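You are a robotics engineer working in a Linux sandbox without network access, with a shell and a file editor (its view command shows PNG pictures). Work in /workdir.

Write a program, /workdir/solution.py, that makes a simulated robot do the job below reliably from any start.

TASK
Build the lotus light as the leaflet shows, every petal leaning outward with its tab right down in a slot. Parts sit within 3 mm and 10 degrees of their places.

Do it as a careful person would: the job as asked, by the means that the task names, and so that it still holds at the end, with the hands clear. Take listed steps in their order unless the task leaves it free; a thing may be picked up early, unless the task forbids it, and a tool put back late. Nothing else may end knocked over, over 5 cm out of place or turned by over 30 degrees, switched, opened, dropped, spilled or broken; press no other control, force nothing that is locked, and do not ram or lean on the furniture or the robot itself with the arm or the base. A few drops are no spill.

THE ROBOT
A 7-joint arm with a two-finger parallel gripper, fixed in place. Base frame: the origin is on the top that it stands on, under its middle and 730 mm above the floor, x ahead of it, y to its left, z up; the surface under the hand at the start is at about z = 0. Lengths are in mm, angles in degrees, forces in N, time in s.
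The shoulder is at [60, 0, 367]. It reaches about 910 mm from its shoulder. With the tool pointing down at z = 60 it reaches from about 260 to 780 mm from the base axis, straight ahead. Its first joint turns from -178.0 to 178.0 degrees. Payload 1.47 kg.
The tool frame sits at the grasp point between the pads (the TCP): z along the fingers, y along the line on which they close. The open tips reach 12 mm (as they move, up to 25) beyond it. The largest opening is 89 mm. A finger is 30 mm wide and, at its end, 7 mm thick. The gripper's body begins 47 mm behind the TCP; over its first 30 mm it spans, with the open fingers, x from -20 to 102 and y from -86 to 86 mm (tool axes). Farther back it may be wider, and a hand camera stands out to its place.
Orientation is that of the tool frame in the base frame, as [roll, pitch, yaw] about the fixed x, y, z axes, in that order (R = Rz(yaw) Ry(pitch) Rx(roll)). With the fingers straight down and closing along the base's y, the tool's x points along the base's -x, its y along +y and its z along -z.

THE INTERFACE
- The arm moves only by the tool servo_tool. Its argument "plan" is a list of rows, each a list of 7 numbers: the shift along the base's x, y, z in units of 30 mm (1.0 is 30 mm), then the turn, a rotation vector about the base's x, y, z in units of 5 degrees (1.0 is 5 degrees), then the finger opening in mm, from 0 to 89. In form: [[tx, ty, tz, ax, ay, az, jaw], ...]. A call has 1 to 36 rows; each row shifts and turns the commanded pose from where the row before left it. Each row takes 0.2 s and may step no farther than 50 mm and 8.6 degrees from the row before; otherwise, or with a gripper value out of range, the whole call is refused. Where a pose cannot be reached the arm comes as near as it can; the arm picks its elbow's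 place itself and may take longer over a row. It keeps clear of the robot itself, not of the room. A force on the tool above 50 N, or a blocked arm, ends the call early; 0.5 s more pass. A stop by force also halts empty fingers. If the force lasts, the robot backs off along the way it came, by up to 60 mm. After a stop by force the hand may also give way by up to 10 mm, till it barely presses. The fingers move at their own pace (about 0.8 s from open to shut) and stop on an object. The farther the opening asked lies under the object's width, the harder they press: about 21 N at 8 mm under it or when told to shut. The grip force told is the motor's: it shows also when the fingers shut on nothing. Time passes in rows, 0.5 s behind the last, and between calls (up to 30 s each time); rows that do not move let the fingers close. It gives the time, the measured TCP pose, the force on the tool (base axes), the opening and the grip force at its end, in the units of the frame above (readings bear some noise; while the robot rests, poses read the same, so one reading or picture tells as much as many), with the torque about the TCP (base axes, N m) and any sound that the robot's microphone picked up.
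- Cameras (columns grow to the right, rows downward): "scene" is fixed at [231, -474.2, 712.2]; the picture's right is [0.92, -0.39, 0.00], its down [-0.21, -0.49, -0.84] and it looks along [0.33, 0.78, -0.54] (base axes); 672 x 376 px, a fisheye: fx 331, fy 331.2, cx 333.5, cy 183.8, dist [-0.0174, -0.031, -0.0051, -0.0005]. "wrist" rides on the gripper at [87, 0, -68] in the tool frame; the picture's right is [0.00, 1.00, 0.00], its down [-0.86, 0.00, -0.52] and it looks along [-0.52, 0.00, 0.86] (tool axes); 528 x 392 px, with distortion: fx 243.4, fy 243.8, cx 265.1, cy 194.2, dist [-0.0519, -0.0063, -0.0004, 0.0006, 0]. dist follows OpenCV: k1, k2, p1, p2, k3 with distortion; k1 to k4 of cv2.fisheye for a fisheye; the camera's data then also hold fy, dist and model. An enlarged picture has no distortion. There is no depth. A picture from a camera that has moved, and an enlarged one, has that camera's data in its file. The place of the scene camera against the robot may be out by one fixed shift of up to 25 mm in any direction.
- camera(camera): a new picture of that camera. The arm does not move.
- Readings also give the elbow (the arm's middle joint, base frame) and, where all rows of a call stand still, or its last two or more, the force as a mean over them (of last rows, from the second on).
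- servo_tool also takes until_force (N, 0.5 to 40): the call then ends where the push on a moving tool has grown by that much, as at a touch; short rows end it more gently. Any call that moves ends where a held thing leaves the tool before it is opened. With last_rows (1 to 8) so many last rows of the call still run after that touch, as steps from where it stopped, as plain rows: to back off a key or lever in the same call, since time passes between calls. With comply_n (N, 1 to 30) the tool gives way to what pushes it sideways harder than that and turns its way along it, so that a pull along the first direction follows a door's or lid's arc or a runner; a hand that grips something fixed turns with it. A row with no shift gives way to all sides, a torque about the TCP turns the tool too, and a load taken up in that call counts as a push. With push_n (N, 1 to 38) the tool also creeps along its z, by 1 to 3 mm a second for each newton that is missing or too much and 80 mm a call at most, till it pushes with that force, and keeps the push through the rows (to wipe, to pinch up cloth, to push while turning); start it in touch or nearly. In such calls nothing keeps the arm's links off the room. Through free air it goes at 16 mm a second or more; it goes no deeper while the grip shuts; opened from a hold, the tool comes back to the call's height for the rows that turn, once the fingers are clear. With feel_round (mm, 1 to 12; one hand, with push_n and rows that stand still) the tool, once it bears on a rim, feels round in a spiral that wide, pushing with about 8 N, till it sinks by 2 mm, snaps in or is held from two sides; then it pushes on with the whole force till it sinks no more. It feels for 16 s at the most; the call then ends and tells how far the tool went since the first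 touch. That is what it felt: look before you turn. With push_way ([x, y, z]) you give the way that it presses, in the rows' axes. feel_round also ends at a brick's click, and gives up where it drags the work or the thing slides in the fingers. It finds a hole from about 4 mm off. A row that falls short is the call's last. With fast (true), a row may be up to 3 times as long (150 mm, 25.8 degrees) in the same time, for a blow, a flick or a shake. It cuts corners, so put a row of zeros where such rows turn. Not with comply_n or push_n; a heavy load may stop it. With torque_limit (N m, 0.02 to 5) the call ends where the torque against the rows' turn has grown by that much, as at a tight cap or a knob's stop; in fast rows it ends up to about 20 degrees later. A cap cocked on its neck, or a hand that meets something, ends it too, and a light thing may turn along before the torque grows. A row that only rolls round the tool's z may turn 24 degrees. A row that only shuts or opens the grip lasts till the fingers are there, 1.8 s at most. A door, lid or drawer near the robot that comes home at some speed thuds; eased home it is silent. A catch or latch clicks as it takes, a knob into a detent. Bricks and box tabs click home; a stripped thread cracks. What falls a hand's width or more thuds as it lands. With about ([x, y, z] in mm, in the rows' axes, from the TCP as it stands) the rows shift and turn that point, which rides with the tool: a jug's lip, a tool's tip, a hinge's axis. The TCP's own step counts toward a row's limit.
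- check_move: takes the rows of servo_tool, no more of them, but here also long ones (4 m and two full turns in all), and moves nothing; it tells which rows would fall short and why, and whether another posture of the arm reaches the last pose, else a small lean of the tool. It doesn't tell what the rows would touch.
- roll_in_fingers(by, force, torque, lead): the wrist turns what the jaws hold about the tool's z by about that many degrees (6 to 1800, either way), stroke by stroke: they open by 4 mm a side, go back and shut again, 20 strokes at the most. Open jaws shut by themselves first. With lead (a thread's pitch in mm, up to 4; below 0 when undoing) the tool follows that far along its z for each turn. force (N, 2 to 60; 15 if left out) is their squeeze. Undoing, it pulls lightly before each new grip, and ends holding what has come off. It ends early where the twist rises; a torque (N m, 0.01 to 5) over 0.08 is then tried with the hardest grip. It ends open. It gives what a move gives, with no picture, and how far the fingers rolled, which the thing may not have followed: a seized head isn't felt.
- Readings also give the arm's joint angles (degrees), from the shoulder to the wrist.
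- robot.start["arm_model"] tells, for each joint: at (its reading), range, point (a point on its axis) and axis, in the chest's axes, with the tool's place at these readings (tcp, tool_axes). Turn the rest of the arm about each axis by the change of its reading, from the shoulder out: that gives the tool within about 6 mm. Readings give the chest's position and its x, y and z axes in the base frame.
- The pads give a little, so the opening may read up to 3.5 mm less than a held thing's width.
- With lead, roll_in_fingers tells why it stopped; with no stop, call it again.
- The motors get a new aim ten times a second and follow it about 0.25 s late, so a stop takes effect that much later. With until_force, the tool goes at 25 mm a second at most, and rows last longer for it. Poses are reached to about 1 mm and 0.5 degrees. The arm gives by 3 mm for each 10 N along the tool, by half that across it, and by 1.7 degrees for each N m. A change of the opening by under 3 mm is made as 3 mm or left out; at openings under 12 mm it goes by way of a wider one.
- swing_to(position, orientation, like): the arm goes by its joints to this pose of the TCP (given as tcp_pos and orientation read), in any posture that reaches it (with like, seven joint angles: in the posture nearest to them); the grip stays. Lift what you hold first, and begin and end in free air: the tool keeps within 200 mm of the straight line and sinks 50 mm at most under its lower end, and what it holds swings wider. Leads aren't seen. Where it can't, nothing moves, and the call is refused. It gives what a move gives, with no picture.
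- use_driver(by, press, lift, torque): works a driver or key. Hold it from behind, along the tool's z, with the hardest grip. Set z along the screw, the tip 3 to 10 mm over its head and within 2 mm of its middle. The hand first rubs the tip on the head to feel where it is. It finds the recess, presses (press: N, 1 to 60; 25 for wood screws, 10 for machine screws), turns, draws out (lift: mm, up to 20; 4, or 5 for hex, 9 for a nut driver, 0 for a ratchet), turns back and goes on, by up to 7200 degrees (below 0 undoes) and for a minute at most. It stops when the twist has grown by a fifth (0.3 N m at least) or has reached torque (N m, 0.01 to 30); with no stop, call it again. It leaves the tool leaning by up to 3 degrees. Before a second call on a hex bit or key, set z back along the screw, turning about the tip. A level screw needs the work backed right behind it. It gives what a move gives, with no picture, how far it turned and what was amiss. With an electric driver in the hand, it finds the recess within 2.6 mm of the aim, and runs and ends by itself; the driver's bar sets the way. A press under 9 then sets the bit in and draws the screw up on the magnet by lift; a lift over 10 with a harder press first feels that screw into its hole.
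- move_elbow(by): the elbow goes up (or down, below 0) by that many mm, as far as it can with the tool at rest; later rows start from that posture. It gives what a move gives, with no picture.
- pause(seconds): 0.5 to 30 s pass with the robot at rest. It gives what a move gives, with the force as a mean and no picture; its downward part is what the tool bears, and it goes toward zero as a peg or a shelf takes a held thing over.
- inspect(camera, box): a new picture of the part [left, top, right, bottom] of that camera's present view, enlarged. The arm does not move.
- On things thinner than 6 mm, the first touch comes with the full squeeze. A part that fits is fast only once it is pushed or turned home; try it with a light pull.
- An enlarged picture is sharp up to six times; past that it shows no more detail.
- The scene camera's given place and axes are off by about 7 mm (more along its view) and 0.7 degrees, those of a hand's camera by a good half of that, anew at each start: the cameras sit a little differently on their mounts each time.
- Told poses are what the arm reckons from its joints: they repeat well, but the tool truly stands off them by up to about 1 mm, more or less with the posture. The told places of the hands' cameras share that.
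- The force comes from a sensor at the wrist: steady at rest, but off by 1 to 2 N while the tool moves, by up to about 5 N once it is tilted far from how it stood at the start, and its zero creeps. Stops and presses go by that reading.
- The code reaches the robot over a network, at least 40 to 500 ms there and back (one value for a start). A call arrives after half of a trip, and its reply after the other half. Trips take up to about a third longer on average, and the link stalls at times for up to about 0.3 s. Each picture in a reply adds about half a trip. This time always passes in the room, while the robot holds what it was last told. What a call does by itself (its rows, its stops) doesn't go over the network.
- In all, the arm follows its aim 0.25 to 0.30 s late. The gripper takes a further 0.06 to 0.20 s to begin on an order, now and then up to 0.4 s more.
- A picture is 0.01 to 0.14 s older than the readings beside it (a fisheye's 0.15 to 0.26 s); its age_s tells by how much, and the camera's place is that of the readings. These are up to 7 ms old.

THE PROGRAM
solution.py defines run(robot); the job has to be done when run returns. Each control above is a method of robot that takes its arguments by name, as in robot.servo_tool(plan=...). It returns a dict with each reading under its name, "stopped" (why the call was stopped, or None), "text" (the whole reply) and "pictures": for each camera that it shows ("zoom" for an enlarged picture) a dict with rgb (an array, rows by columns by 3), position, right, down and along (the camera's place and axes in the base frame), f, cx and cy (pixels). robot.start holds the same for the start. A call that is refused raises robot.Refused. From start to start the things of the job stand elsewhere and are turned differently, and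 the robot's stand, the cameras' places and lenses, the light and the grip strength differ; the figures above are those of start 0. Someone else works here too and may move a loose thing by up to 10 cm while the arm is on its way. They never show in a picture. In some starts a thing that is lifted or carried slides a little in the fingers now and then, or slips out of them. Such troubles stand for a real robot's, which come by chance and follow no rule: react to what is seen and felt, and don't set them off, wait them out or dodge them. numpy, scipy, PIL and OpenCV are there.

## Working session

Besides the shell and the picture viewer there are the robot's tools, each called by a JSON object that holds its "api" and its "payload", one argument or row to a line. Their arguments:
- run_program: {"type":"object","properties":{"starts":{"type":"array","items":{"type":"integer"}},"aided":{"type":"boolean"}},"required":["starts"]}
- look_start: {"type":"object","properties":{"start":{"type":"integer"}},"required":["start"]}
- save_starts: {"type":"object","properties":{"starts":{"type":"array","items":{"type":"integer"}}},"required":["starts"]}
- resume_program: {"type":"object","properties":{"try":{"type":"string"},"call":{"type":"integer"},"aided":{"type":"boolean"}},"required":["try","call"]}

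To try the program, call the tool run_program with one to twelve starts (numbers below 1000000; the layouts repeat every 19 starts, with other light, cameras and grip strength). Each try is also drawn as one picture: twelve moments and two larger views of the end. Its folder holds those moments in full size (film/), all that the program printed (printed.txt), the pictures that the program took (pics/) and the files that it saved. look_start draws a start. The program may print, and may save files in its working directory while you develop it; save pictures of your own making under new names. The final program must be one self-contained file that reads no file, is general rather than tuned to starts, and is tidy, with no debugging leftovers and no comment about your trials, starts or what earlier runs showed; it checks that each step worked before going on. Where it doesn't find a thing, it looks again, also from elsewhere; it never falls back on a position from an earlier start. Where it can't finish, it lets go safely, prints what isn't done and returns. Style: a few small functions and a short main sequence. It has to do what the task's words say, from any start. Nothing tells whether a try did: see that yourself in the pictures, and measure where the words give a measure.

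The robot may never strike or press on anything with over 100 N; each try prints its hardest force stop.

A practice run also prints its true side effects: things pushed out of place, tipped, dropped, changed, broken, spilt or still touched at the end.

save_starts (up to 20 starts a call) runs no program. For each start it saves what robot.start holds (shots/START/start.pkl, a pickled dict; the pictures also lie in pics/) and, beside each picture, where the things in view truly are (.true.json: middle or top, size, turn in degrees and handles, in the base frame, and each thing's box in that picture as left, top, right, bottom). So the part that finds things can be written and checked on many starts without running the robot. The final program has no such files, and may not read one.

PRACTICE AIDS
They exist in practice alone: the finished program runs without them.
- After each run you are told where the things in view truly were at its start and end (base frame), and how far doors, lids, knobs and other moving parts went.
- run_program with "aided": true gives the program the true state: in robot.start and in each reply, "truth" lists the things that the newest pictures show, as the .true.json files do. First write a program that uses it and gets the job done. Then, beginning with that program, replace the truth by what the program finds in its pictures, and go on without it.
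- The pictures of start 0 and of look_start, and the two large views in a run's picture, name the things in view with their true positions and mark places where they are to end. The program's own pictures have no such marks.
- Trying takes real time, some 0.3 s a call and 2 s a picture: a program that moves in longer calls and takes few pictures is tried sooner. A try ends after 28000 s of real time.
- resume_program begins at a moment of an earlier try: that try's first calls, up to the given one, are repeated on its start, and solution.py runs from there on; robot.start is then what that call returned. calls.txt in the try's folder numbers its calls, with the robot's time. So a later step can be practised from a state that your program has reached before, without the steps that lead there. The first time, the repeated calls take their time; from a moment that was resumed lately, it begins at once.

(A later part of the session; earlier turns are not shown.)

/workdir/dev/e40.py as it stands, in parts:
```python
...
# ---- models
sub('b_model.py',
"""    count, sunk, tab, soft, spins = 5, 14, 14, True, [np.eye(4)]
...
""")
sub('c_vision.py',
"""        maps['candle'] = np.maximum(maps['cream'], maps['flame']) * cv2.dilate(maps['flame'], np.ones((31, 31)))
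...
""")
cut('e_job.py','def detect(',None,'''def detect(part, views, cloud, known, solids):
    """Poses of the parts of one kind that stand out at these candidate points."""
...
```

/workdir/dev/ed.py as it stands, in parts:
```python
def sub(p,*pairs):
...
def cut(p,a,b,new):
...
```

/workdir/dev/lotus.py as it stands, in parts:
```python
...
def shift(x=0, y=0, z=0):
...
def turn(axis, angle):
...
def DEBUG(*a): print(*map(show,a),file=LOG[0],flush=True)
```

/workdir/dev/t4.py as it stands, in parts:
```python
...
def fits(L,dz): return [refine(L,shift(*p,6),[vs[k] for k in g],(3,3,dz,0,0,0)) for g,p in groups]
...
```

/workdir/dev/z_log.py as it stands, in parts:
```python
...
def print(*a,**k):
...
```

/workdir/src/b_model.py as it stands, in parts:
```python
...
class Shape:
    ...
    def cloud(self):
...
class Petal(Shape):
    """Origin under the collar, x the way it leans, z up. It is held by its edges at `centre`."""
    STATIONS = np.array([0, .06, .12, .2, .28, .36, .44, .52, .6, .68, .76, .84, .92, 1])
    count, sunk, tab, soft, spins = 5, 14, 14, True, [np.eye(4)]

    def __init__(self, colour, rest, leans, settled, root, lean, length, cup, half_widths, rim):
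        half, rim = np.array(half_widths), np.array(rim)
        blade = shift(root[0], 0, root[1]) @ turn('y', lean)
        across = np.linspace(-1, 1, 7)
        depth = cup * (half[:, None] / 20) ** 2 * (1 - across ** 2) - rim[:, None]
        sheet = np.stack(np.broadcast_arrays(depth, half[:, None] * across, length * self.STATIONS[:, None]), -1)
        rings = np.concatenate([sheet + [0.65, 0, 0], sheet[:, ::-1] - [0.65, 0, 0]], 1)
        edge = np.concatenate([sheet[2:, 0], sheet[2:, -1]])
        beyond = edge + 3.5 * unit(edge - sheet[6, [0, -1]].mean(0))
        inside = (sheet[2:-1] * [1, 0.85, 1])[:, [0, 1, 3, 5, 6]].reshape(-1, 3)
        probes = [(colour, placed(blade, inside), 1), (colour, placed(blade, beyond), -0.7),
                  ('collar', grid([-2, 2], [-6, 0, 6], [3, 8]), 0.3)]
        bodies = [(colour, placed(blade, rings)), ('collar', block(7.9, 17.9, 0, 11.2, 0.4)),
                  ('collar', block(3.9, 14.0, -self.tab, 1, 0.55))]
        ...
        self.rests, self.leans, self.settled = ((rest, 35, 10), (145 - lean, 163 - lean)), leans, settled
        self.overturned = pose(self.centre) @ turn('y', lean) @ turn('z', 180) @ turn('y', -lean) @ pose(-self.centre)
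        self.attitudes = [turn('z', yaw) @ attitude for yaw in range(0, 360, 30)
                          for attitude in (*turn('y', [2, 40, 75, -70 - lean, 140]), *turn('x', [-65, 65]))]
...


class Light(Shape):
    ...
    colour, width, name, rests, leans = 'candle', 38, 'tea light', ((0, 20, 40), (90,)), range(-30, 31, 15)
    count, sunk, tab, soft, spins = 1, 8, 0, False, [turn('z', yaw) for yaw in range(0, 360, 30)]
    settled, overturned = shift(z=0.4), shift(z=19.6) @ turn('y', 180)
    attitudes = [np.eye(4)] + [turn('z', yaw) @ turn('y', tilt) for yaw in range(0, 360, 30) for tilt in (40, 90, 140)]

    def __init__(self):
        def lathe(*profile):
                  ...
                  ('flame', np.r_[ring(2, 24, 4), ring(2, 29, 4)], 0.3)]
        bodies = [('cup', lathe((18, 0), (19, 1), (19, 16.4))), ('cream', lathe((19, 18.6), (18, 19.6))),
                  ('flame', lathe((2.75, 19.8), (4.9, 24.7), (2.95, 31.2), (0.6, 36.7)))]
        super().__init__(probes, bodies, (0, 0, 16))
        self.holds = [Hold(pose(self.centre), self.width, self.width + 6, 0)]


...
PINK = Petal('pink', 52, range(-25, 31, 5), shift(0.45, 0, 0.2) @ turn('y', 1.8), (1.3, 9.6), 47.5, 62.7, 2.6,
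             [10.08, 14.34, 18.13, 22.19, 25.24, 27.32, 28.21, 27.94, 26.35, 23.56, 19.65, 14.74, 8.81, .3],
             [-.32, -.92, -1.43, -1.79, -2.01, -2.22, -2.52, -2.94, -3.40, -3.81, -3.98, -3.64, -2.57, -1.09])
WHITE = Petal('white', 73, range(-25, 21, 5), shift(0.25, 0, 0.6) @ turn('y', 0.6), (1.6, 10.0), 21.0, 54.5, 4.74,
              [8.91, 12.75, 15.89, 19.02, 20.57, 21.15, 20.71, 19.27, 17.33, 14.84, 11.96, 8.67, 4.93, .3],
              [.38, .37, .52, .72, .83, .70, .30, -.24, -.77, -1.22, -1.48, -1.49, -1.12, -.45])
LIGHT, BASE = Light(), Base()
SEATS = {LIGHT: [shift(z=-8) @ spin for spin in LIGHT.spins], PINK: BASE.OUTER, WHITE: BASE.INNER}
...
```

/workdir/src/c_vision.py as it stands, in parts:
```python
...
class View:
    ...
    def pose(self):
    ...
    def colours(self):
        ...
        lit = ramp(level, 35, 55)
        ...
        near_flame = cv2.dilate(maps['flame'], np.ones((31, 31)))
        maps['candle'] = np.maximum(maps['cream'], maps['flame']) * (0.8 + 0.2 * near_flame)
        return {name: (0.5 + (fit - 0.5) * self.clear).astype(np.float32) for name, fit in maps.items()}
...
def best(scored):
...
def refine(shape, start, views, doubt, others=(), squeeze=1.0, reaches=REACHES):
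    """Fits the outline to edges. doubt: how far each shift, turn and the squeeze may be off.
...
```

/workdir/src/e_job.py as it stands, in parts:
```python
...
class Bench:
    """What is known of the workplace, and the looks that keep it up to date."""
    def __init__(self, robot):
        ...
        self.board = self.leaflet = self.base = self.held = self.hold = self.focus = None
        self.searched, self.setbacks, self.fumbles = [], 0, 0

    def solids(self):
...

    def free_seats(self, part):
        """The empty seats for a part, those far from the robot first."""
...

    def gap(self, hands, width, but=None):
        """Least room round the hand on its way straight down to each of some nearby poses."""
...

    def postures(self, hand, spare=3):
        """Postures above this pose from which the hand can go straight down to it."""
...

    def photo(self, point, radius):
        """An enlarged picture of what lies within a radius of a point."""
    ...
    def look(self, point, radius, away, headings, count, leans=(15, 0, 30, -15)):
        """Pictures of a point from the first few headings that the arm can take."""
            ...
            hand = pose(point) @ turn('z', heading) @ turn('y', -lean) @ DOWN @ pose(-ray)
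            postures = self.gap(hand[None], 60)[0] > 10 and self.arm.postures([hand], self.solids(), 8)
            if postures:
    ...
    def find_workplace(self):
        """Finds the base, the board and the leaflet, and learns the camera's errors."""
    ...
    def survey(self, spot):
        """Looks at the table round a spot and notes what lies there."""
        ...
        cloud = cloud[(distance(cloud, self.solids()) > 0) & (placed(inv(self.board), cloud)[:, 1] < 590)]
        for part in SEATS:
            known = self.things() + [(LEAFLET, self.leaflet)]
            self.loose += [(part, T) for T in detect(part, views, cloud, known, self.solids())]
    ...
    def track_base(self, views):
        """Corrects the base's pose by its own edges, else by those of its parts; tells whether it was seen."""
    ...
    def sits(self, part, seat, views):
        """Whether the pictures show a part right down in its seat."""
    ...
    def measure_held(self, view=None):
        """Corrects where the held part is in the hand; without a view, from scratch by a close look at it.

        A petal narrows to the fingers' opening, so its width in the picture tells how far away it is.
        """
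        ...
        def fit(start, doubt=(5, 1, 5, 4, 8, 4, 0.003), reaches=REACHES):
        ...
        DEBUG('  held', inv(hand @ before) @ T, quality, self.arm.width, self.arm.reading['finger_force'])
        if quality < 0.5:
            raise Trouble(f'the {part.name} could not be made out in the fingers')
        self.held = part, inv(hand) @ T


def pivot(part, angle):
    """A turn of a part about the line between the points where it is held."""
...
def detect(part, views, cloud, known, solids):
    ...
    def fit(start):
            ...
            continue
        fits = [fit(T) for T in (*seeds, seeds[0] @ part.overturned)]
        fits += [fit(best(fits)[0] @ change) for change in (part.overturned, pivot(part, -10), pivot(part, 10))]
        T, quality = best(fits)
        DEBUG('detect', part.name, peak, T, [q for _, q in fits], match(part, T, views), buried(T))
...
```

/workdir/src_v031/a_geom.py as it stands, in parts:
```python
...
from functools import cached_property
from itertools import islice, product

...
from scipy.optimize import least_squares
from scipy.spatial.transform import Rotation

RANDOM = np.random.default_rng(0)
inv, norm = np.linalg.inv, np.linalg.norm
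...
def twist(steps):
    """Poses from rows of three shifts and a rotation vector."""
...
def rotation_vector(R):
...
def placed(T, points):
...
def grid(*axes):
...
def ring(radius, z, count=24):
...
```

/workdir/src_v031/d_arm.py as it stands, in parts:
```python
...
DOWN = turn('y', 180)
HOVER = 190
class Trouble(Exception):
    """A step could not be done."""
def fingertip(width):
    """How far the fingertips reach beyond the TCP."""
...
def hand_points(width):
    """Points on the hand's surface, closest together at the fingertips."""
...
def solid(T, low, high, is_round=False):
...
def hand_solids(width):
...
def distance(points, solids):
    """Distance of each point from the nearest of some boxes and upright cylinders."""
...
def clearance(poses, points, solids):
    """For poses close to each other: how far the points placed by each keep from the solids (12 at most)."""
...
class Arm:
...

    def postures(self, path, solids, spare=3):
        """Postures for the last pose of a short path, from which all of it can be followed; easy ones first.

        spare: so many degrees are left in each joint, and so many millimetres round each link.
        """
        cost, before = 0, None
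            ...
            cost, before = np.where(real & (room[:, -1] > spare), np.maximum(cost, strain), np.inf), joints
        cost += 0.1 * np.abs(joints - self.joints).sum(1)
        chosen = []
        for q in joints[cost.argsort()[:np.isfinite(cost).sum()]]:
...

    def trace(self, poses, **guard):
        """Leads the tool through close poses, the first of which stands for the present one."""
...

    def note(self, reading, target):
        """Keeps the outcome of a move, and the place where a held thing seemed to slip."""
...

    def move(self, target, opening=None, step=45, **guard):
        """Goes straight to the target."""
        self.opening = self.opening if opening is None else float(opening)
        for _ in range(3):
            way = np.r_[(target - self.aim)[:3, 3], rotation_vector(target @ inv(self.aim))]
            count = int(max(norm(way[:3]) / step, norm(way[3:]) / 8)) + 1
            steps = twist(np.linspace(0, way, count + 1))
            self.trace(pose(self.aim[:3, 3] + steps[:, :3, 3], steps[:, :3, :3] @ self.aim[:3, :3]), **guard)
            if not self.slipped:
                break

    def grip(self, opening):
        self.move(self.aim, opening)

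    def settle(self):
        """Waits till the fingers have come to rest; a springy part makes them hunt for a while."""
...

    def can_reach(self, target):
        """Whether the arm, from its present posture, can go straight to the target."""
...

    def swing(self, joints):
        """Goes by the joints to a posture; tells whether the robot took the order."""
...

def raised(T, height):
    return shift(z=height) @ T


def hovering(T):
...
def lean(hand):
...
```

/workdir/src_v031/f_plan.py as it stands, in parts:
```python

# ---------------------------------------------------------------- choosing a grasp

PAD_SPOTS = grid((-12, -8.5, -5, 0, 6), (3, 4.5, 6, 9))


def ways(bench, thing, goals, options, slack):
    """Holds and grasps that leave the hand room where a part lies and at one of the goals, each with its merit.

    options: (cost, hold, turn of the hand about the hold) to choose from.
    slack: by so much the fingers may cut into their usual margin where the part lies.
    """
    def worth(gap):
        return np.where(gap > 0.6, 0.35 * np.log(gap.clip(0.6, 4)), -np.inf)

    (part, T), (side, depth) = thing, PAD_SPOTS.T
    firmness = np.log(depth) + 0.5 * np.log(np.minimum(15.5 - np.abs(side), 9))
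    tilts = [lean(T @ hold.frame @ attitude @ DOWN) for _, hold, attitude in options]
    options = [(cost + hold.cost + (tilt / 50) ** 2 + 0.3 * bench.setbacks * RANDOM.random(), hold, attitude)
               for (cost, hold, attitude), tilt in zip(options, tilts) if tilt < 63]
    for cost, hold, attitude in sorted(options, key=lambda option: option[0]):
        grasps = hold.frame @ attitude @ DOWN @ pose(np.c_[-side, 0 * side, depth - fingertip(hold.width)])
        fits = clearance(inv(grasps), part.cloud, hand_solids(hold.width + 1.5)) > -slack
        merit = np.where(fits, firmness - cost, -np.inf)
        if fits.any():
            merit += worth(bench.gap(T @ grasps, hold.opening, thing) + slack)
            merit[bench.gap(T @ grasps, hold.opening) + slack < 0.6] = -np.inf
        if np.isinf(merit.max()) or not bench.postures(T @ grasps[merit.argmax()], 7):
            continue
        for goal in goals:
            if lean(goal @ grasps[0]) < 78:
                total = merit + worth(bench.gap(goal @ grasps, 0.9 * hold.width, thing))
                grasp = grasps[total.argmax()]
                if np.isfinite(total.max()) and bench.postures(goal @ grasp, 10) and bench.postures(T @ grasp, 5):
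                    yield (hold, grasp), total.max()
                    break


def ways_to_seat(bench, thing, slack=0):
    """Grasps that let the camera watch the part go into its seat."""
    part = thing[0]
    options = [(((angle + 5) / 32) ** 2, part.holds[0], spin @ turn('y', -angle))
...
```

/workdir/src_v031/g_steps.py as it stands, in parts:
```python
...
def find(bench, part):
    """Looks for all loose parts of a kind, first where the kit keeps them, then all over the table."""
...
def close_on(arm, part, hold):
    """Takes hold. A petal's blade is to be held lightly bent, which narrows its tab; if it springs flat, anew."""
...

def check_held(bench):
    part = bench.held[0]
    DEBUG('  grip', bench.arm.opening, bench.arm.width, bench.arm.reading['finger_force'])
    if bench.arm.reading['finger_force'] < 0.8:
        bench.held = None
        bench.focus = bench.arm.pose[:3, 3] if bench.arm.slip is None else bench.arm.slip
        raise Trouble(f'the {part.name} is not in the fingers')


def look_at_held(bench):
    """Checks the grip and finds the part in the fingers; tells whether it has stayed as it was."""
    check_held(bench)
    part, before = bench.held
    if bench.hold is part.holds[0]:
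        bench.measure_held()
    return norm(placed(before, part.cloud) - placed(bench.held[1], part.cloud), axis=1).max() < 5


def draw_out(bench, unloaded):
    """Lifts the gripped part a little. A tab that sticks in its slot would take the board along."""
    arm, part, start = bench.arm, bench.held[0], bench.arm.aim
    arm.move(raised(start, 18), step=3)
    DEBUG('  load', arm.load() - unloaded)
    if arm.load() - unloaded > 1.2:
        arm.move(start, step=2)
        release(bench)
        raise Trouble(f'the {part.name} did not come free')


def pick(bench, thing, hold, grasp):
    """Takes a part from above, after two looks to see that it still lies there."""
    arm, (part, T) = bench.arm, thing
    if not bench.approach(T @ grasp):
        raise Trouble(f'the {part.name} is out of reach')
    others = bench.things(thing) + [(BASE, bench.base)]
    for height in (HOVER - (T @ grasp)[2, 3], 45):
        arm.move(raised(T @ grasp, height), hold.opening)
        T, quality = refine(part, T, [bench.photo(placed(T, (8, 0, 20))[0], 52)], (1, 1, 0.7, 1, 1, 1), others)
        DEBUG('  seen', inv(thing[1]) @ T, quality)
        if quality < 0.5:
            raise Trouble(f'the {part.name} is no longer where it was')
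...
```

View /tmp/m1.png

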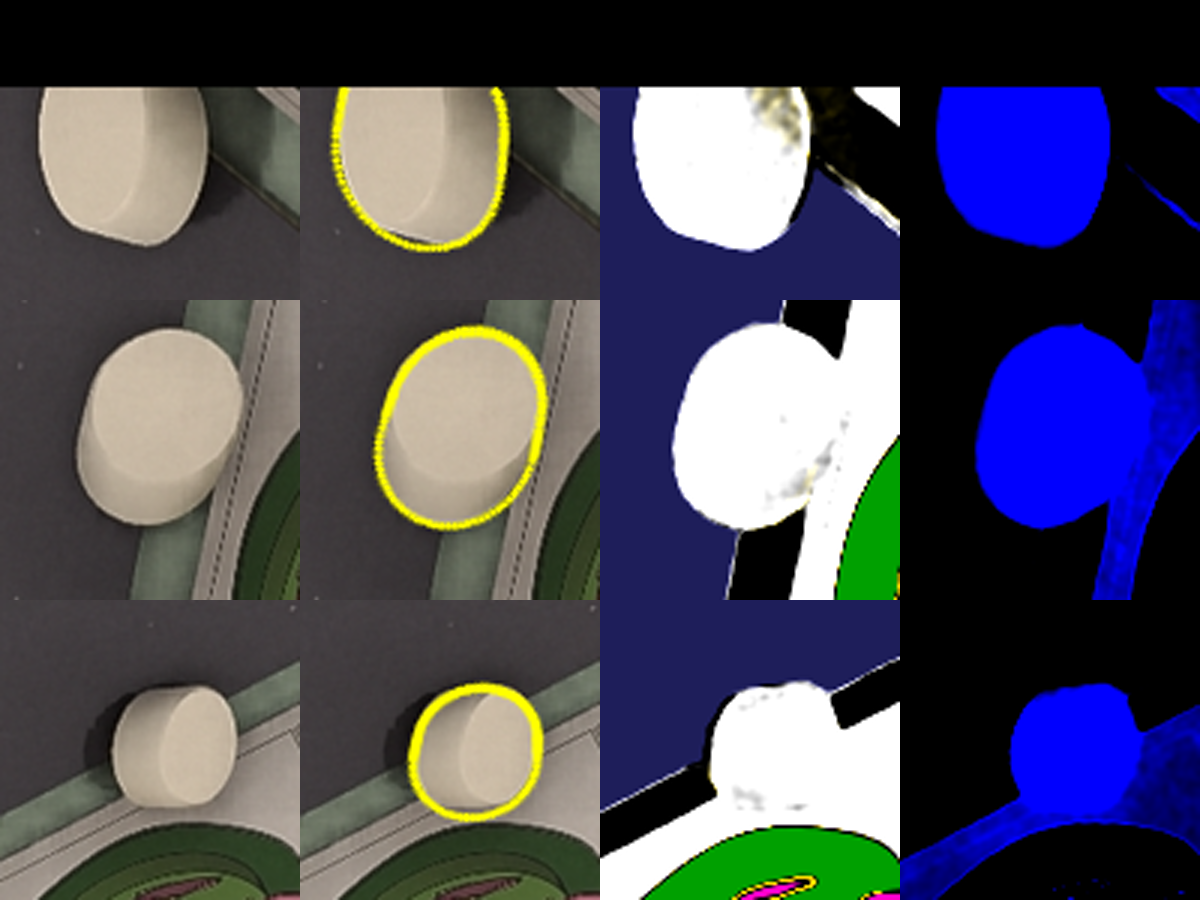

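```bash
cd /workdir/dev && cat > e41.py <<'E'
from ed import *
sub('b_model.py',
"""        self.overturned = pose(self.centre) @ turn('y', lean) @ turn('z', 180) @ turn('y', -lean) @ pose(-self.centre)
""","""        self.lookalikes = [turn('y', lean) @ turn('z', 180) @ turn('y', -lean), *turn('y', [-10, 10])]
""",
"""    settled, overturned = shift(z=0.4), shift(z=19.6) @ turn('y', 180)
""","""    settled, lookalikes = shift(z=0.4), [shift(z=-12) @ turn('y', 180), *turn('x', [-25, 25]), *turn('y', [-25, 25])]
""",
"""        bodies = [('cup', lathe((18, 0), (19, 1), (19, 16.4))), ('cream', lathe((19, 18.6), (18, 19.6))),
                  ('flame', lathe((2.75, 19.8), (4.9, 24.7), (2.95, 31.2), (0.6, 36.7)))]
""","""        bodies = [('cream', lathe((18, 0), (19, 1))), ('cup', lathe((19, 3.2), (19, 16.4))),
                  ('cream', lathe((19, 18.6), (18, 19.6))),
                  ('flame', lathe((2.75, 19.8), (4.9, 24.7), (2.95, 31.2), (0.6, 36.7)))]
""")
sub('c_vision.py',"(0.8 + 0.2 * near_flame)","(0.9 + 0.1 * near_flame)")
sub('e_job.py',
"""        fits = [fit(T) for T in (*seeds, seeds[0] @ part.overturned)]
        fits += [fit(best(fits)[0] @ change) for change in (part.overturned, pivot(part, -10), pivot(part, 10))]
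""","""        fits = [fit(T) for T in seeds]
        for change in 2 * part.lookalikes:
            fits.append(fit(best(fits)[0] @ pose(part.centre) @ change @ pose(-part.centre)))
""",
"""        for part in SEATS:
            known""","""        for part in (PINK, WHITE, LIGHT)[:2 if any(kind is LIGHT for kind, _ in self.seated) else 3]:
            known""")
E
python e41.py; ./build.sh; python t30.py 031_start14 16;  python t30.py 031_start14 19 3 "(478,-99,20)"; python t30.py 031_start14 10; grep -n "photo\|^survey" ../runs/031_start12/log.txt | sed -n '100,140p' | cut -c1-60 | tr '\n' ' '
```

```text
detect white petal [450.59 -85.76  54.  ] [456.24 -82.25  68.86]<[ 175.    29.4 -168.7] [0.28 0.00 0.29 0.34 0.00 0.00 0.00 0.00 0.00] 0.26 -0.23
detect white petal [478.59 -85.76   9.  ] [ 497.32 -101.25   -5.93]<[156.5  31.   -0.3] [0.00 0.00 0.00 0.00 0.00 0.00 0.00 0.00 0.00] 0.30 18.68
detect white petal [471.59 -99.76  24.  ] [499.25 -99.53   6.4 ]<[-178.6   36.    14.8] [0.00 0.00 0.00 0.00 0.00 0.00 0.00 0.00 0.00] 0.34 9.56
detect white petal [ 485.59 -106.76    9.  ] [ 497.5  -101.13   -2.12]<[168.8  32.2   7.1] [0.00 0.00 0.00 0.00 0.00 0.00 0.00 0.00 0.00] 0.33 15.24
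detect white petal [464.59 -85.76  39.  ] [ 498.31 -100.28    3.71]<[177.4  34.4  12.6] [0.00 0.00 0.00 0.00 0.00 0.00 0.00 0.00 0.00] 0.35 9.42
detect tea light [450.59 -85.76  54.  ] [476.68 -89.78  28.77]<[  1.8 -25.2 162.3] [0.55 0.56 0.54 0.69 0.54 0.63 0.52 0.61 0.56 0.54 0.63 0.52 0.61] 0.33 3.25
time 4.536887479
white petal [ 269.06 -380.55   22.86]<[-89.1   1.6   0.3]
white petal [ 359.04 -380.32   22.8 ]<[-89.6   1.9   0.3]
tea light [476.68 -89.78  32.02]<[  1.8 -25.2 162.3]
detect white petal [ 468.66 -103.68   24.  ] [486.94 -94.55 -12.38]<[-164.4    9.9    6.1] [0.00 0.00 0.00 0.00 0.00 0.00 0.00 0.00 0.00] 0.48 13.86
detect white petal [468.66 -82.68  24.  ] [506.19 -87.22  16.15]<[ 124.5  -77.3 -109.5] [0.00 0.00 0.00 0.00 0.00 0.00 0.00 0.00 0.00] 0.45 13.37
detect white petal [482.66 -89.68   9.  ] [486.65 -92.97 -12.75]<[-163.7    9.9    4.3] [0.00 0.00 0.00 0.00 0.00 0.00 0.00 0.00 0.00] 0.49 13.96
detect white petal [ 482.66 -110.68    9.  ] [486.56 -94.32 -12.34]<[-163.4    9.3    6.1] [0.00 0.00 0.00 0.00 0.00 0.00 0.00 0.00 0.00] 0.48 13.77
detect white petal [468.66 -96.68  54.  ] [489.65 -89.82 -10.52]<[-160.2   14.5    2.5] [0.00 0.00 0.00 0.00 0.00 0.00 0.00 0.00 0.00] 0.48 11.76
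detect white petal [482.66 -82.68  39.  ] [489.55 -89.94 -10.  ]<[-158.7   14.2    3.3] [0.00 0.00 0.00 0.00 0.00 0.00 0.00 0.00 0.00] 0.48 11.33
detect white petal [ 482.66 -103.68   39.  ] [487.17 -95.99  -9.62]<[-156.4    8.3   10.5] [0.00 0.00 0.00 0.00 0.00 0.00 0.00 0.00 0.00] 0.42 11.61
detect white petal [475.66 -82.68  69.  ] [495.84 -96.59  51.73]<[ 158.   -25.8 -173.5] [0.36 0.36 0.30 0.38 0.38 0.39 0.36 0.39 0.38] 0.37 -0.26
detect tea light [ 468.66 -103.68   24.  ] [474.4  -94.71  33.88]<[-166.1   17.9  173.1] [0.54 0.46 0.46 0.46 0.55 0.44 0.46 0.48 0.46 0.55 0.44 0.46 0.48] 0.48 3.06
time 6.7072411789999995
white petal [ 269.06 -380.55   22.86]<[-89.1   1.6   0.3]
white petal [ 359.04 -380.32   22.8 ]<[-89.6   1.9   0.3]
tea light [474.4  -94.71  36.94]<[-166.1   17.9  173.1]
[ 0.   -0.17] 172.70946
[ 0.   -0.16] 183.43086
[-0.   -0.16] 173.32446
detect white petal [ 258.63 -411.93   24.  ] [ 269.03 -380.5    22.89]<[-89.1   1.7   0.3] [0.79 0.67 0.79 0.67 0.79 0.80 0.67 0.79 0.79] 0.97 -0.73
detect white petal [ 349.63 -397.93   39.  ] [ 359.04 -380.36   22.78]<[-89.7   1.8   0.2] [0.79 0.80 0.80 0.70 0.80 0.79 0.70 0.79 0.79] 0.97 -0.63
detect white petal [ 405.63 -187.93   24.  ] [ 404.74 -224.36   12.68]<[ 83.8 -86.6 163.6] [0.33 0.00 0.00 0.00 0.33 0.33 0.00 0.33 0.33] 0.43 -1.92
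detect white petal [ 419.63 -187.93    9.  ] [ 397.91 -185.95   -5.79]<[-39.1  20.4 -13.4] [0.00 0.00 0.00 0.00 0.00 0.00 0.00 0.00 0.00] 0.40 14.80
detect white petal [ 419.63 -208.93   24.  ] [ 405.18 -224.53   12.67]<[ 83.8 -86.6 164.4] [0.00 0.33 0.00 0.00 0.33 0.33 0.00 0.33 0.33] 0.43 -1.92
detect white petal [ 419.63 -173.93   39.  ] [ 405.68 -224.7    12.9 ]<[ 81.4 -86.3 167.7] [0.00 0.00 0.33 0.00 0.33 0.33 0.00 0.32 0.33] 0.43 -2.10
detect white petal [ 433.63 -187.93   24.  ] [ 405.07 -224.47   12.78]<[ 84.5 -86.4 163.6] [0.33 0.00 0.00 0.00 0.33 0.33 0.00 0.33 0.33] 0.43 -1.99
detect tea light [ 405.63 -187.93   24.  ] [ 417.6  -193.06    6.38]<[ 8.5 -0.2 -0.7] [0.78 0.78 0.78 0.00 0.78 0.78 0.78 0.77 0.00 0.77 0.78 0.78 0.78] 0.90 -0.14
time 6.202250568
white petal [ 269.03 -380.5    22.89]<[-89.1   1.7   0.3]
white petal [ 359.04 -380.36   22.78]<[-89.7   1.8   0.2]
tea light [ 417.6  -193.06    6.38]<[ 8.5 -0.2 -0.7]
348:photo 92 500.10 [-16.6 306.4 343.3]<[-170.4    0.2  179. 350:survey [  1.06 309.78  25.  ] [[white petal [  -6.   -32 352:photo 93 530.80 [ 18.9 407.1 328.4]<[  79.7   14.9 -179. 353:photo 94 535.10 [-11.8 322.2 344. ]<[134.7   0.  179.8] 354:photo 95 537.10 [-15.6 306.5 343. ]<[-170.3    0.2 -179. 357:survey [  1.15 309.55  25.  ] [[white petal [  -5.97 -32 360:photo 96 544.20 [-19.5 334.7 189.9]<[ -50.7  -23.9 -179. 362:photo 97 545.60 [-19.  334.4  82.5]<[ -50.7  -24.  -179. 367:photo 98 561.90 [-19.  335.2 190. ]<[-50.5 -24.  179.5] 372:photo 99 574.40 [231.  361.9 189.5]<[-32.  -60.9 180. ] 375:photo 100 579.50 [ 17.4 410.  328.1]<[  79.6   15.  -179 376:photo 101 583.50 [-13.3 324.6 343.6]<[ 134.4    0.  -180 377:photo 102 585.50 [-18.  309.2 343.5]<[-170.7   -0.1  179 378:survey [ -0.75 312.33  25.  ] [[white petal [  -6.38 -32 383:photo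 103 600.50 [245.8 461.6 328.3]<[  79.5   15.  -180 384:photo 104 602.30 [157.8 434.  328.3]<[134.5  15.  179.9] 385:photo 105 604.20 [129.6 346.9 327.9]<[-170.5   15.1  180 394:survey [227.4 363.4  25. ] [[white petal [  -7.49 -330.3 397:photo 106 612.90 [234.3 366.  189.8]<[ -23.1  -36.2 -179 399:photo 107 614.30 [234.9 367.4  77. ]<[-20.  -37.  179.2] 405:photo 108 628.00 [234.6 367.3 190.1]<[-19.9 -36.5 179.3] 409:photo 109 632.60 [229.1  87.9 189.7]<[ 47.    7.4 177.1] 412:photo 110 632.60 [229.1  87.9 189.7]<[ 47.    7.4 177.1] 415:photo 111 635.00 [229.7  86.   96.7]<[ 46.8   5.8 178.3] 420:photo 112 636.20 [231.4  87.1  85.4]<[ 46.8   6.3 178.4] 425:photo 113 637.20 [231.4  87.8  84.2]<[ 46.9   8.4 178.4] 430:photo 114 639.10 [230.2  87.3  78.2]<[ 46.9   8.4 178.4] 435:photo 115 640.70 [230.4  88.3  67.9]<[ 46.9   7.1 178.2] 440:photo 116 643.40 [230.2  87.7 107.3]<[ 46.9   7.  178.2] 444:photo 117 649.00 [293.9 228.6 328.2]<[  79.5   14.8 -180 445:photo 118 650.80 [206.3 201.3 327.8]<[134.7  15.  180. ] 446:photo 119 654.40 [340.4 141.6 337.1]<[-170.5  -15.  -179 454:survey [275.84 130.96  25.  ] [[white petal [  -8.96 -33 
```

View /tmp/m1.png

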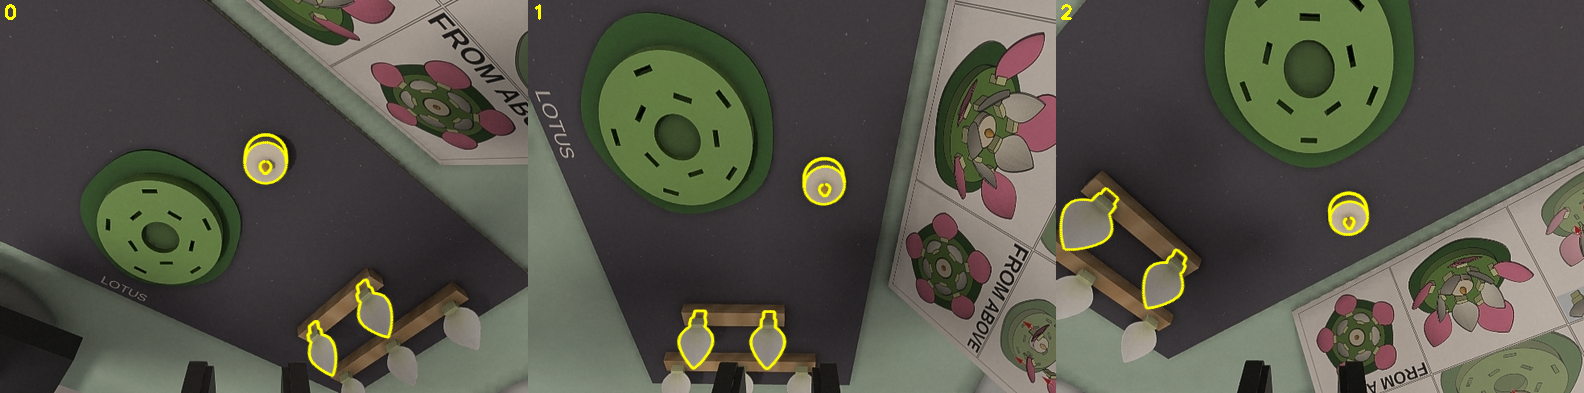

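```bash
cd /workdir/dev && cat > e42.py <<'E'
from ed import *
sub('d_arm.py',
'''    def postures(self, path, solids, spare=3):
        """Postures for the last pose of a short path, from which all of it can be followed; easy ones first.

        spare: so many degrees are left in each joint, and so many millimetres round each link.
        """''','''    def postures(self, path, solids, spare=3, near=(), pull=0.1):
        """Postures for the last pose of a short path, from which all of it can be followed; easy ones first.

        spare: so many degrees are left in each joint, and so many millimetres round each link.
        near, pull: postures to keep close to, and how much that matters.
        """''',
"""        cost += 0.1 * np.abs(joints - self.joints).sum(1)
""","""        if len(near):
            cost += pull * np.min([apart(joints, other) for other in near], axis=0)
""",
"""def raised(T, height):""",'''def apart(joints, others):
    """How far two postures differ; the hand's own roll hardly counts."""
    return np.abs(joints - others) @ [1, 1, 1, 1, 1, 1, 0.2]


def raised(T, height):''')
sub('e_job.py',
"""        self.searched, self.setbacks, self.fumbles = [], 0, 0
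""","""        self.searched, self.disturbed, self.setbacks, self.fumbles = [], [], 0, 0
""")
cut('e_job.py','    def free_seats(','    def gap(','''    def free_seats(self, part, T):
        """Poses of the empty seats that no other part lies over; those far from the robot first."""
        def is_free(goal):
            taken = any(norm((goal - self.base @ seat)[:3, 3]) < 5 for _, seat in self.seated)
            return not taken and strays.query(placed(raised(goal, np.array([0, 15, 30])), part.cloud))[0].min() > 3

        others = [placed(U, kind.cloud) for kind, U in self.loose if U is not T]
        strays = KDTree(np.concatenate(others + [np.zeros((1, 3))]))
        goals = sorted(self.base @ np.array(SEATS[part]), key=lambda goal: norm(rotation_vector(inv(T) @ goal)))
        return sorted(filter(is_free, goals), key=lambda goal: -round(norm(goal[:2, 3])))

''')
cut('e_job.py','    def postures(self, hand','    def photo(','''    def postures(self, hand, *terms):
        """Postures above this pose from which the hand can go straight down to it."""
        top = hovering(hand)
        return self.arm.postures([hand, pose((hand + top)[:3, 3] / 2, hand[:3, :3]), top], self.solids(), *terms)

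    def travel(self, joints):
        """Rises clear of the parts, then swings to a posture."""
        if self.arm.pose[2, 3] < HOVER - 5:
            self.arm.move(hovering(self.arm.aim))
        load = placed(self.held[1], self.held[0].cloud[::20]) if self.held else np.zeros((0, 3))
        self.arm.travel(joints, self.solids() + [solid(shift(), (-2e3, -2e3, 0), (2e3, 2e3, 95))], load)

    def lifted(self, hand, toward):
        """This pose, raised till the hand and its load clear what stands on the way toward a point."""
        way, (part, in_hand) = np.linspace(hand[:2, 3], toward[:2], 12), self.held
        tops = [placed(T, kind.cloud)[:, 2].max() for kind, T in self.things() if norm(way - T[:2, 3], axis=1).min() < 90]
        lowest = placed(hand, np.r_[placed(in_hand, part.cloud), hand_points(self.arm.width)])[:, 2].min()
        return raised(hand, max(0, max(tops + [self.base[2, 3]]) + 11 - lowest))

    def skim(self, hand):
        """Carries the held part low and straight to a place above this pose, if it need hardly be turned."""
        arm = self.arm
        path = [self.lifted(arm.aim, hand[:3, 3]), self.lifted(hand, arm.aim[:3, 3])]
        if norm(rotation_vector(inv(hand) @ arm.aim)) > 25 or not arm.can_reach(*path, hand):
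            return False
        for stop in path:
            arm.move(stop, step=25)
        return True

    def approach(self, hand, near):
        """Goes to a place above this pose, in a posture near one of some; tells whether it can go down from there."""
        for joints in self.postures(hand, 3, near, 0.4)[:3]:
            with suppress(Trouble):
                self.travel(joints)
                if self.arm.can_reach(hand):
                    return True
        return False

''')
sub('e_job.py',"self.arm.postures([hand], self.solids(), 8)","self.arm.postures([hand], self.solids(), 8, [self.arm.joints])")
cut('d_arm.py','    def can_reach(','    def swing(','''    def can_reach(self, *targets):
        """Whether the arm, from its present posture, can go straight to each of the targets in turn."""
        rows = [self.rows(straight(*ends, 12)) for ends in zip((self.aim, *targets), targets)]
        return 'fall short' not in self.robot.check_move(plan=sum(rows, []))['text']

''')
cut('d_arm.py','    def trace(','    def note(','''    def rows(self, poses):
        """The rows of a plan that leads the tool from pose to pose."""
        return np.c_[np.diff(poses[:, :3, 3], axis=0) / 30, rotation_vector(poses[1:] @ inv(poses[:-1])) / 5,
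                     np.full(len(poses) - 1, self.opening)].tolist()

''')
cut('d_arm.py','    def move(','    def grip(','''    def move(self, target, opening=None, step=45, **guard):
        """Goes straight to the target; tells whether it got there."""
        self.opening = self.opening if opening is None else float(opening)
        for _ in range(3):
            count = max(norm((target - self.aim)[:3, 3]) / step, norm(rotation_vector(target @ inv(self.aim))) / 8)
            plan = self.rows(straight(self.aim, target, min(int(count) + 1, 36)))
            self.note(self.robot.servo_tool(plan=plan, **guard), target)
            self.aim[:3, 3] += 0.4 * (self.pose - self.aim)[:3, 3]
            if not self.slipped:
                break
        return norm((self.pose - target)[:3, 3]) < 2.5

''')
sub('d_arm.py',"""def raised(T, height):
    return shift(z=height) @ T
""",'''def straight(start, end, count):
    """Evenly spaced poses from one pose to another."""
    steps = twist(np.linspace(0, np.r_[(end - start)[:3, 3], rotation_vector(end @ inv(start))], count + 1))
    return pose(start[:3, 3] + steps[:, :3, 3], steps[:, :3, :3] @ start[:3, :3])


def raised(T, height):
    return pose(np.multiply.outer(height, (0, 0, 1))) @ T
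''')
sub('a_geom.py',"from scipy.spatial.transform","from scipy.spatial import KDTree\nfrom scipy.spatial.transform")
sub('e_job.py',
'''        """Corrects where the held part is in the hand; without a view, from scratch by a close look at it.

        A petal narrows''','''        """Corrects where the held part is in the hand, without a view by a close look; tells whether it was seen.

        A petal narrows''',
"""        if quality < 0.5:
            raise Trouble(f'the {part.name} could not be made out in the fingers')
        self.held = part, inv(hand) @ T
""","""        if quality < part.clearness:
            return False
        self.held = part, inv(hand) @ T
        return True
""")
sub('b_model.py',"count, sunk, tab, soft, spins = 5, 14, 14, True, [np.eye(4)]","count, sunk, tab, soft, clearness, spins = 5, 14, 14, True, 0.55, [np.eye(4)]",
"count, sunk, tab, soft, spins = 1, 8, 0, False, [turn('z', yaw) for yaw in range(0, 360, 30)]","count, sunk, tab, soft, clearness, spins = 1, 8, 0, False, 0.35, turn('z', range(0, 360, 30))")

open('/workdir/src/f_plan.py','w').write('''

# ---------------------------------------------------------------- choosing a grasp

PAD_SPOTS = grid((-12, -8.5, -5, 0, 6), (3, 4.5, 6, 9))

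# A way to take a part: the hand's pose on it, and postures in which the arm can set it down.
Plan = namedtuple('Plan', 'thing hold grasp onward')


def plans(bench, thing, goals, options, slack):
    """Grasps that leave the hand room where a part lies and at one of the goals, each with its merit.

    options: (cost, hold, turn of the hand about the hold) to choose from.
    slack: by so much the fingers may cut into their usual margin where the part lies.
    """
    def worth(gap):
        return np.where(gap > 0.6, 0.35 * np.log(gap.clip(0.6, 4)), -np.inf)

    (part, T), (side, depth), ranked = thing, PAD_SPOTS.T, []
    firmness = np.log(depth) + 0.5 * np.log(np.minimum(15.5 - np.abs(side), 9))
    for cost, hold, attitude in options:
        hand = hold.frame @ attitude @ DOWN
        within_lean = [goal for goal in goals if lean(goal @ hand) < 76]
        if within_lean and lean(T @ hand) < 63:
            cost += hold.cost + (lean(T @ hand) / 50) ** 2 + 0.3 * min(bench.setbacks, 4) * RANDOM.random()
            ranked.append((cost, hold, hand, within_lean))
    for cost, hold, hand, within_lean in sorted(ranked, key=lambda option: option[0]):
        grasps = hand @ pose(np.c_[-side, 0 * side, depth - fingertip(hold.width)])
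        fits = clearance(inv(grasps), part.cloud, hand_solids(hold.width + 1.5)) > -slack
        merit = np.where(fits, firmness - cost, -np.inf)
        if fits.any():
            merit += worth(bench.gap(T @ grasps, hold.opening, thing) + slack)
            merit[bench.gap(T @ grasps, hold.opening) + slack < 0.6] = -np.inf
        if np.isinf(merit.max()) or not bench.postures(T @ grasps[merit.argmax()], 7):
            continue
        for goal in within_lean:
            total = merit + worth(bench.gap(goal @ grasps, 0.9 * hold.width, thing))
            grasp = grasps[total.argmax()]
            onward = np.isfinite(total.max()) and bench.postures(goal @ grasp, 10)[:2]
            taking = onward and bench.postures(T @ grasp, 5, onward, 0.4)
            if taking:
                yield Plan(thing, hold, grasp, onward), total.max() - apart(taking[0], onward).min() / 600
                break


def plans_to_seat(bench, thing, slack=0):
    """Grasps that let the camera watch the part go into its seat."""
    part = thing[0]
    options = [(((angle + 5) / 32) ** 2, part.holds[0], spin @ turn('y', -angle))
               for spin, angle in product(part.spins, part.leans)]
    return plans(bench, thing, bench.free_seats(*thing), options, slack)


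def plans_in_order(bench, thing, slack):
    """Plans that seat the part at once; then those that lay it down handier, by any grasp."""
    part = thing[0]
    yield plans_to_seat(bench, thing, slack)
    options = [(0, hold, spin @ turn('y', angle) @ turn('z', flip))
               for hold, spin, angle, flip in product(part.holds, part.spins, range(0, 360, 10), (0, 180))]
    for goals in resting_poses(bench, *thing):
        yield plans(bench, thing, goals, options, slack)


def resting_poses(bench, part, T):
    """Groups of poses just above free places on the board: the part comes to lie handy, or else as it is now."""
    def above(place, attitude):
        goal = place @ attitude @ pose(-part.centre)
        return raised(goal, 9 - placed(goal, part.cloud)[:, 2].min())

    def free(spot):
        taken = [placed(U, kind.centre)[0] for kind, U in bench.things() if U is not T]
        return all(norm(other - spot) > 85 for other in taken) and distance(spot + ring(50, 10), bench.solids()).min() > 0

    def handy(place):
        return any(plans_to_seat(bench, (part, raised(above(place, turn('y', part.rests[0][0])), -3))))

    spots = placed(bench.board, grid(range(-100, 101, 50), (-165, -120, -60, 0, 60, 120, 185), [0]))
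    spots = sorted(filter(free, spots), key=lambda spot: abs(norm(spot) - 430) + 0.3 * norm(spot - T[:3, 3]))
    places = [pose(spot) @ turn('z', np.degrees(np.arctan2(spot[1], spot[0])) + yaw)
              for spot in spots[:5] for yaw in (90, -90, 135, -135)]
    places = list(islice(filter(handy, places), 4)) or places[:8]
    as_it_is = turn('z', -np.degrees(np.arctan2(-T[0, 1], T[1, 1]))) @ pose(rotation=T[:3, :3])
    return [[above(place, attitude) for attitude in group for place in places]
            for group in [turn('y', tilts) for tilts in part.rests] + [[as_it_is]]]


def choose(bench, part):
    """The plan for the next part of this kind; first those that lie on the base, then upright ones."""
    def on_base(thing):
        return norm(placed(inv(bench.base) @ thing[1], thing[0].cloud)[:, :2], axis=1).min() < 75

    things = [thing for thing in bench.loose if thing[0] is part]
    things.sort(key=lambda thing: round(-3 * thing[1][2, 2]) + 0.3 * bench.setbacks * RANDOM.random())
    for group in (filter(on_base, things), filterfalse(on_base, things)):
        for slack, thing in product((0, 0.8, 1.6)[bench.setbacks % 2:], group):
            bench.focus = thing[1][:3, 3]
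            for found in plans_in_order(bench, thing, slack):
                if found := list(islice(found, 6)):
                    return best(found)[0]
    raise Trouble(f'no way was found to take hold of a {part.name}')
''')
sub('a_geom.py',"from itertools import islice, product","from itertools import filterfalse, islice, product")

cut('g_steps.py','def check_held(',None,'''def check_held(bench):
    """A springy part makes the fingers hunt, so a slack grip is felt more than once."""
    arm, part = bench.arm, bench.held[0]
    DEBUG('  grip', bench.arm.opening, bench.arm.width, bench.arm.reading['finger_force'])
    for _ in range(3):
        if arm.reading['finger_force'] > 0.8:
            return
        arm.settle()
    bench.focus = arm.pose[:3, 3] if arm.slip is None else arm.slip
    release(bench)
    raise Trouble(f'the {part.name} has left the fingers')


def look_at_held(bench):
    """Checks the grip and finds the part in the fingers; tells whether the camera can watch it go into a seat."""
    check_held(bench)
    return bench.hold is bench.held[0].holds[0] and bench.measure_held() and in_sight(*bench.held)


def in_sight(part, in_hand):
    """Whether the camera sees the foot of a part that is held so."""
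    angle = np.degrees(np.arctan2(-in_hand[0, 2], -in_hand[2, 2]))
    return (in_hand[1, 1] > 0.9 or not part.soft) and part.leans[0] - 8 < angle < part.leans[-1] + 6


def draw_out(bench, unloaded):
    """Lifts the gripped part a little. A tab that sticks in its slot would take the board along."""
    arm, part, start = bench.arm, bench.held[0], bench.arm.aim
    arm.move(raised(start, 18), step=3)
    if arm.load() - unloaded > 1.2:
        arm.move(start, step=2)
        release(bench)
        raise Trouble(f'the {part.name} did not come free')


def pick(bench, plan):
    """Takes a part from above, after two looks to see that it still lies there."""
    arm, (part, T), grasp = bench.arm, plan.thing, plan.grasp
    if not bench.approach(T @ grasp, plan.onward):
        raise Trouble(f'the {part.name} is out of reach')
    others = bench.things(plan.thing) + [(BASE, bench.base)]
    for height in (HOVER - (T @ grasp)[2, 3], 45):
        arm.move(raised(T @ grasp, height), plan.hold.opening)
        T, quality = refine(part, T, [bench.photo(placed(T, (8, 0, 20))[0], 52)], (1, 1, 0.7, 1, 1, 1), others)
        DEBUG('  seen', inv(plan.thing[1]) @ T, quality)
        if quality < 0.45:
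            raise Trouble(f'the {part.name} is no longer where it was')
    unloaded = arm.load()
    if not arm.move(T @ grasp, until_force=3):
        raise Trouble(f'the fingers met something on the way to the {part.name}')
    bench.loose = [other for other in bench.loose if other is not plan.thing]
    close_on(arm, part, plan.hold)
    in_hand = inv(arm.pose) @ T
    in_hand[1, 3] -= (in_hand @ plan.hold.frame)[1, 3]  # the jaws centre what they grip
    bench.held, bench.hold, bench.fumbles, arm.slip = (part, in_hand), plan.hold, 0, None
    draw_out(bench, unloaded)
    arm.move(bench.lifted(arm.aim, arm.aim[:3, 3]), step=20)


def has_room(bench, goal):
    """Whether the hand has room when the held part is at the goal."""
    hand = goal @ inv(bench.held[1])
    return lean(hand) < 80 and bench.gap(hand[None], 0.83 * bench.hold.width)[0] > -0.5


def carry(bench, goals):
    """Brings the held part above the first goal that the hand has room at, and gives that goal."""
    for goal in goals:
        hand = goal @ inv(bench.held[1])
        if has_room(bench, goal) and (bench.skim(hand) or bench.approach(hand, [bench.arm.joints])):
            return goal
    return None


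def release(bench, wider=-2):
    arm = bench.arm
    arm.grip(bench.hold.opening + wider)
    bench.held = None
    arm.move(raised(arm.aim, 40), step=12)


def foot_offset(bench, seat):
    """Looks at the held part and its seat; gives where the part's foot is from the seat's mouth."""
    part = bench.held[0]
    check_held(bench)
    mouth = seat @ shift(z=part.sunk - part.tab)
    view = bench.photo(placed(bench.base @ mouth, (4, 0, 14))[0], 44)
    if not bench.measure_held(view):
        raise Trouble(f'the {part.name} could not be made out in the fingers')
    bench.track_base([view])
    foot = bench.arm.pose @ bench.held[1] @ shift(z=-part.tab)
    DEBUG('  foot', inv(bench.base @ mouth) @ foot, bench.arm.reading['force'])
    return (inv(bench.base @ seat) @ foot)[:3, 3] - (0, 0, part.sunk - part.tab)


def lower(bench, seat, height, step, force=4):
    """Gently brings the held part in line with its seat, with its foot so high above the seat's mouth."""
    (part, in_hand), goal = bench.held, bench.base @ seat
    if not (in_sight(part, in_hand) and has_room(bench, raised(goal, 1))):
        raise Trouble(f'the {part.name} has slid in the fingers')
    if not bench.arm.move(raised(goal, part.sunk + height) @ inv(in_hand), step=step, until_force=force) and height > 0:
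        raise Trouble(f'the {part.name} could not be brought over its seat')


def enter(bench, seat):
    """Lines the held part up over its seat by eye, dips it in and pushes it home; tells whether it got there."""
    sunk = bench.held[0].sunk
    for _ in range(3):
        lower(bench, seat, 2.5, 5)
        offset = foot_offset(bench, seat)
        if norm(offset[:2]) < 0.9:
            break
    if norm(offset[:2]) > 2:
        raise Trouble(f'the {bench.held[0].name} could not be lined up with its seat')
    for depth, step, force in ((4, 1.5, 3), (sunk + 1.5, 3, 3), (sunk + 1.5, 2, 6)):
        lower(bench, seat, -depth, step, force)
        offset = foot_offset(bench, seat)
        if offset[2] > -1.2 or norm(offset[:2]) > 2.5:
            return False
        if offset[2] < 1.5 - sunk:
            return True
    return False


def insert(bench, seat):
    """Puts the held part right down into the seat below it, lets go and checks it."""
    arm, part = bench.arm, bench.held[0]
    if not bench.track_base([bench.photo(bench.base[:3, 3], 85)]):
        bench.survey(bench.base[:3, 3])
        raise Trouble('the base was not where it had been')
    lower(bench, seat, 12, 5)
    foot_offset(bench, seat)
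    for outward in (-0.2, -0.9, 0.5, -1.6, 1.2):
        if enter(bench, seat @ shift(outward)):
            break
        arm.move(raised(arm.aim, 6), step=3)
    else:
        raise Trouble(f'the {part.name} did not go into its seat')
    DEBUG('  home', inv(bench.base @ seat) @ arm.pose @ bench.held[1], arm.reading['force'], arm.width, arm.reading['finger_force'])
    release(bench)
    views = [bench.photo(placed(bench.base @ seat, (4, 0, 22))[0], 55)]
    bench.seated.append((part, seat))
    bench.track_base(views)
    if not bench.sits(part, seat, views):
        bench.seated.pop()
        raise Trouble(f'the {part.name} does not sit right')


def lay_down(bench):
    """Lays the held part on a free place of the board."""
    arm, (part, in_hand) = bench.arm, bench.held
    groups = resting_poses(bench, part, arm.pose @ in_hand)
    goal = carry(bench, [raised(goal, height) for goals in groups for height in (0, 6, 15) for goal in goals])
    if goal is None:
        raise Trouble(f'no place was found to lay the {part.name} down')
    check_held(bench)
    DEBUG('lay', inv(bench.board) @ goal, lean(goal @ inv(in_hand)))
    arm.move(goal @ inv(in_hand), until_force=3)
    release(bench, 12)
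    bench.disturbed.append(goal[:3, 3])


def place(bench):
    """Seats the held part if the camera can watch it go in; else lays it down for a better grasp."""
    arm, part = bench.arm, bench.held[0]
    watched = look_at_held(bench) and bench.fumbles < 3
    goal = carry(bench, bench.free_seats(part, arm.pose @ bench.held[1]) if watched else [])
    DEBUG('place', part.name, bench.held[1], watched, goal is not None)
    if goal is None:
        bench.setbacks, bench.searched = bench.setbacks + 1, []
        lay_down(bench)
    else:
        bench.focus = bench.base[:3, 3]
        look_at_held(bench)
        insert(bench, inv(bench.base) @ goal)
        bench.setbacks = 0


def recover(bench):
    """After a mishap: draws the hand back, and notes the place of the work for a new look."""
    bench.setbacks, bench.fumbles, bench.searched = bench.setbacks + 1, bench.fumbles + 1, []
    near_base = norm((bench.focus - bench.base[:3, 3])[:2]) < 110
    bench.disturbed.append(bench.base[:3, 3] if near_base else bench.focus)
    if bench.held:
        bench.arm.move(bench.lifted(bench.arm.aim, bench.arm.aim[:3, 3]), step=5)


def missing(bench):
    return [part for part in SEATS for _ in range(part.count - sum(kind is part for kind, _ in bench.seated))]


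def take_step(bench):
    """Does what is next: to set the held part down, to look where things may have changed, or to pick a part."""
    if bench.held:
        place(bench)
        if not missing(bench):
            bench.disturbed.append(bench.base[:3, 3])
    elif bench.disturbed:
        spot = bench.disturbed[-1]
        bench.disturbed = [other for other in bench.disturbed if norm((other - spot)[:2]) > 40]
        bench.survey(spot)
    else:
        find(bench, missing(bench)[0])
        plan = choose(bench, missing(bench)[0])
        DEBUG('PICK', plan.thing[0].name, inv(bench.board) @ plan.thing[1], 'hold', [h is plan.hold for h in plan.thing[0].holds].index(True), inv(plan.grasp) @ plan.hold.frame @ DOWN, 'lean', lean(plan.thing[1] @ plan.grasp), time.process_time())
        pick(bench, plan)


def build(bench):
    """Seats part after part in the leaflet's order, until a last look shows them all in place."""
    bench.focus = bench.base[:3, 3]
    for _ in range(200):
        if not (missing(bench) or bench.disturbed) or bench.setbacks > 14:
            return
        try:
            take_step(bench)
        except Trouble as trouble:
            print(f'Looking again: {trouble}.')
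            recover(bench)


def run(robot):
    bench = Bench(robot)
    try:
        bench.find_workplace()
        build(bench)
        if bench.held:
            lay_down(bench)
    except Trouble as trouble:
        print(f'Stopped: {trouble}.')
    bench.arm.move(hovering(bench.arm.aim))
    left = ', '.join(part.name for part in missing(bench))
    print(f'Not in place: {left}.' if left else 'The lotus light is built.')
''')
E
python e42.py; grep -n "trace\|can_reach" z_*.py ../src/*.py; cat z_full.py build.sh
```

```text
z_log.py:18:_trace=Arm.trace
z_log.py:19:def trace(self,P,**k):
z_log.py:20:    T=P[-1]@inv(P[0])@self.aim; _trace(self,P,**k); e=norm((self.pose-T)[:3,3]); s=self.reading['stopped']
z_log.py:22:Arm.trace=trace
z_log.py:23:_cr=Arm.can_reach
z_log.py:24:def can_reach(self,T):
z_log.py:26:Arm.can_reach=can_reach
../src/d_arm.py:213:    def can_reach(self, *targets):
../src/e_job.py:70:        if norm(rotation_vector(inv(hand) @ arm.aim)) > 25 or not arm.can_reach(*path, hand):
../src/e_job.py:81:                if self.arm.can_reach(hand):
#!/bin/sh
cd /workdir; cat src/*.py dev/z_dev.py > dev/lotus.py
[ -n "$1" ] && cat src/*.py dev/z_dev.py dev/z_log.py dev/$1 > solution.py
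exit 0
```

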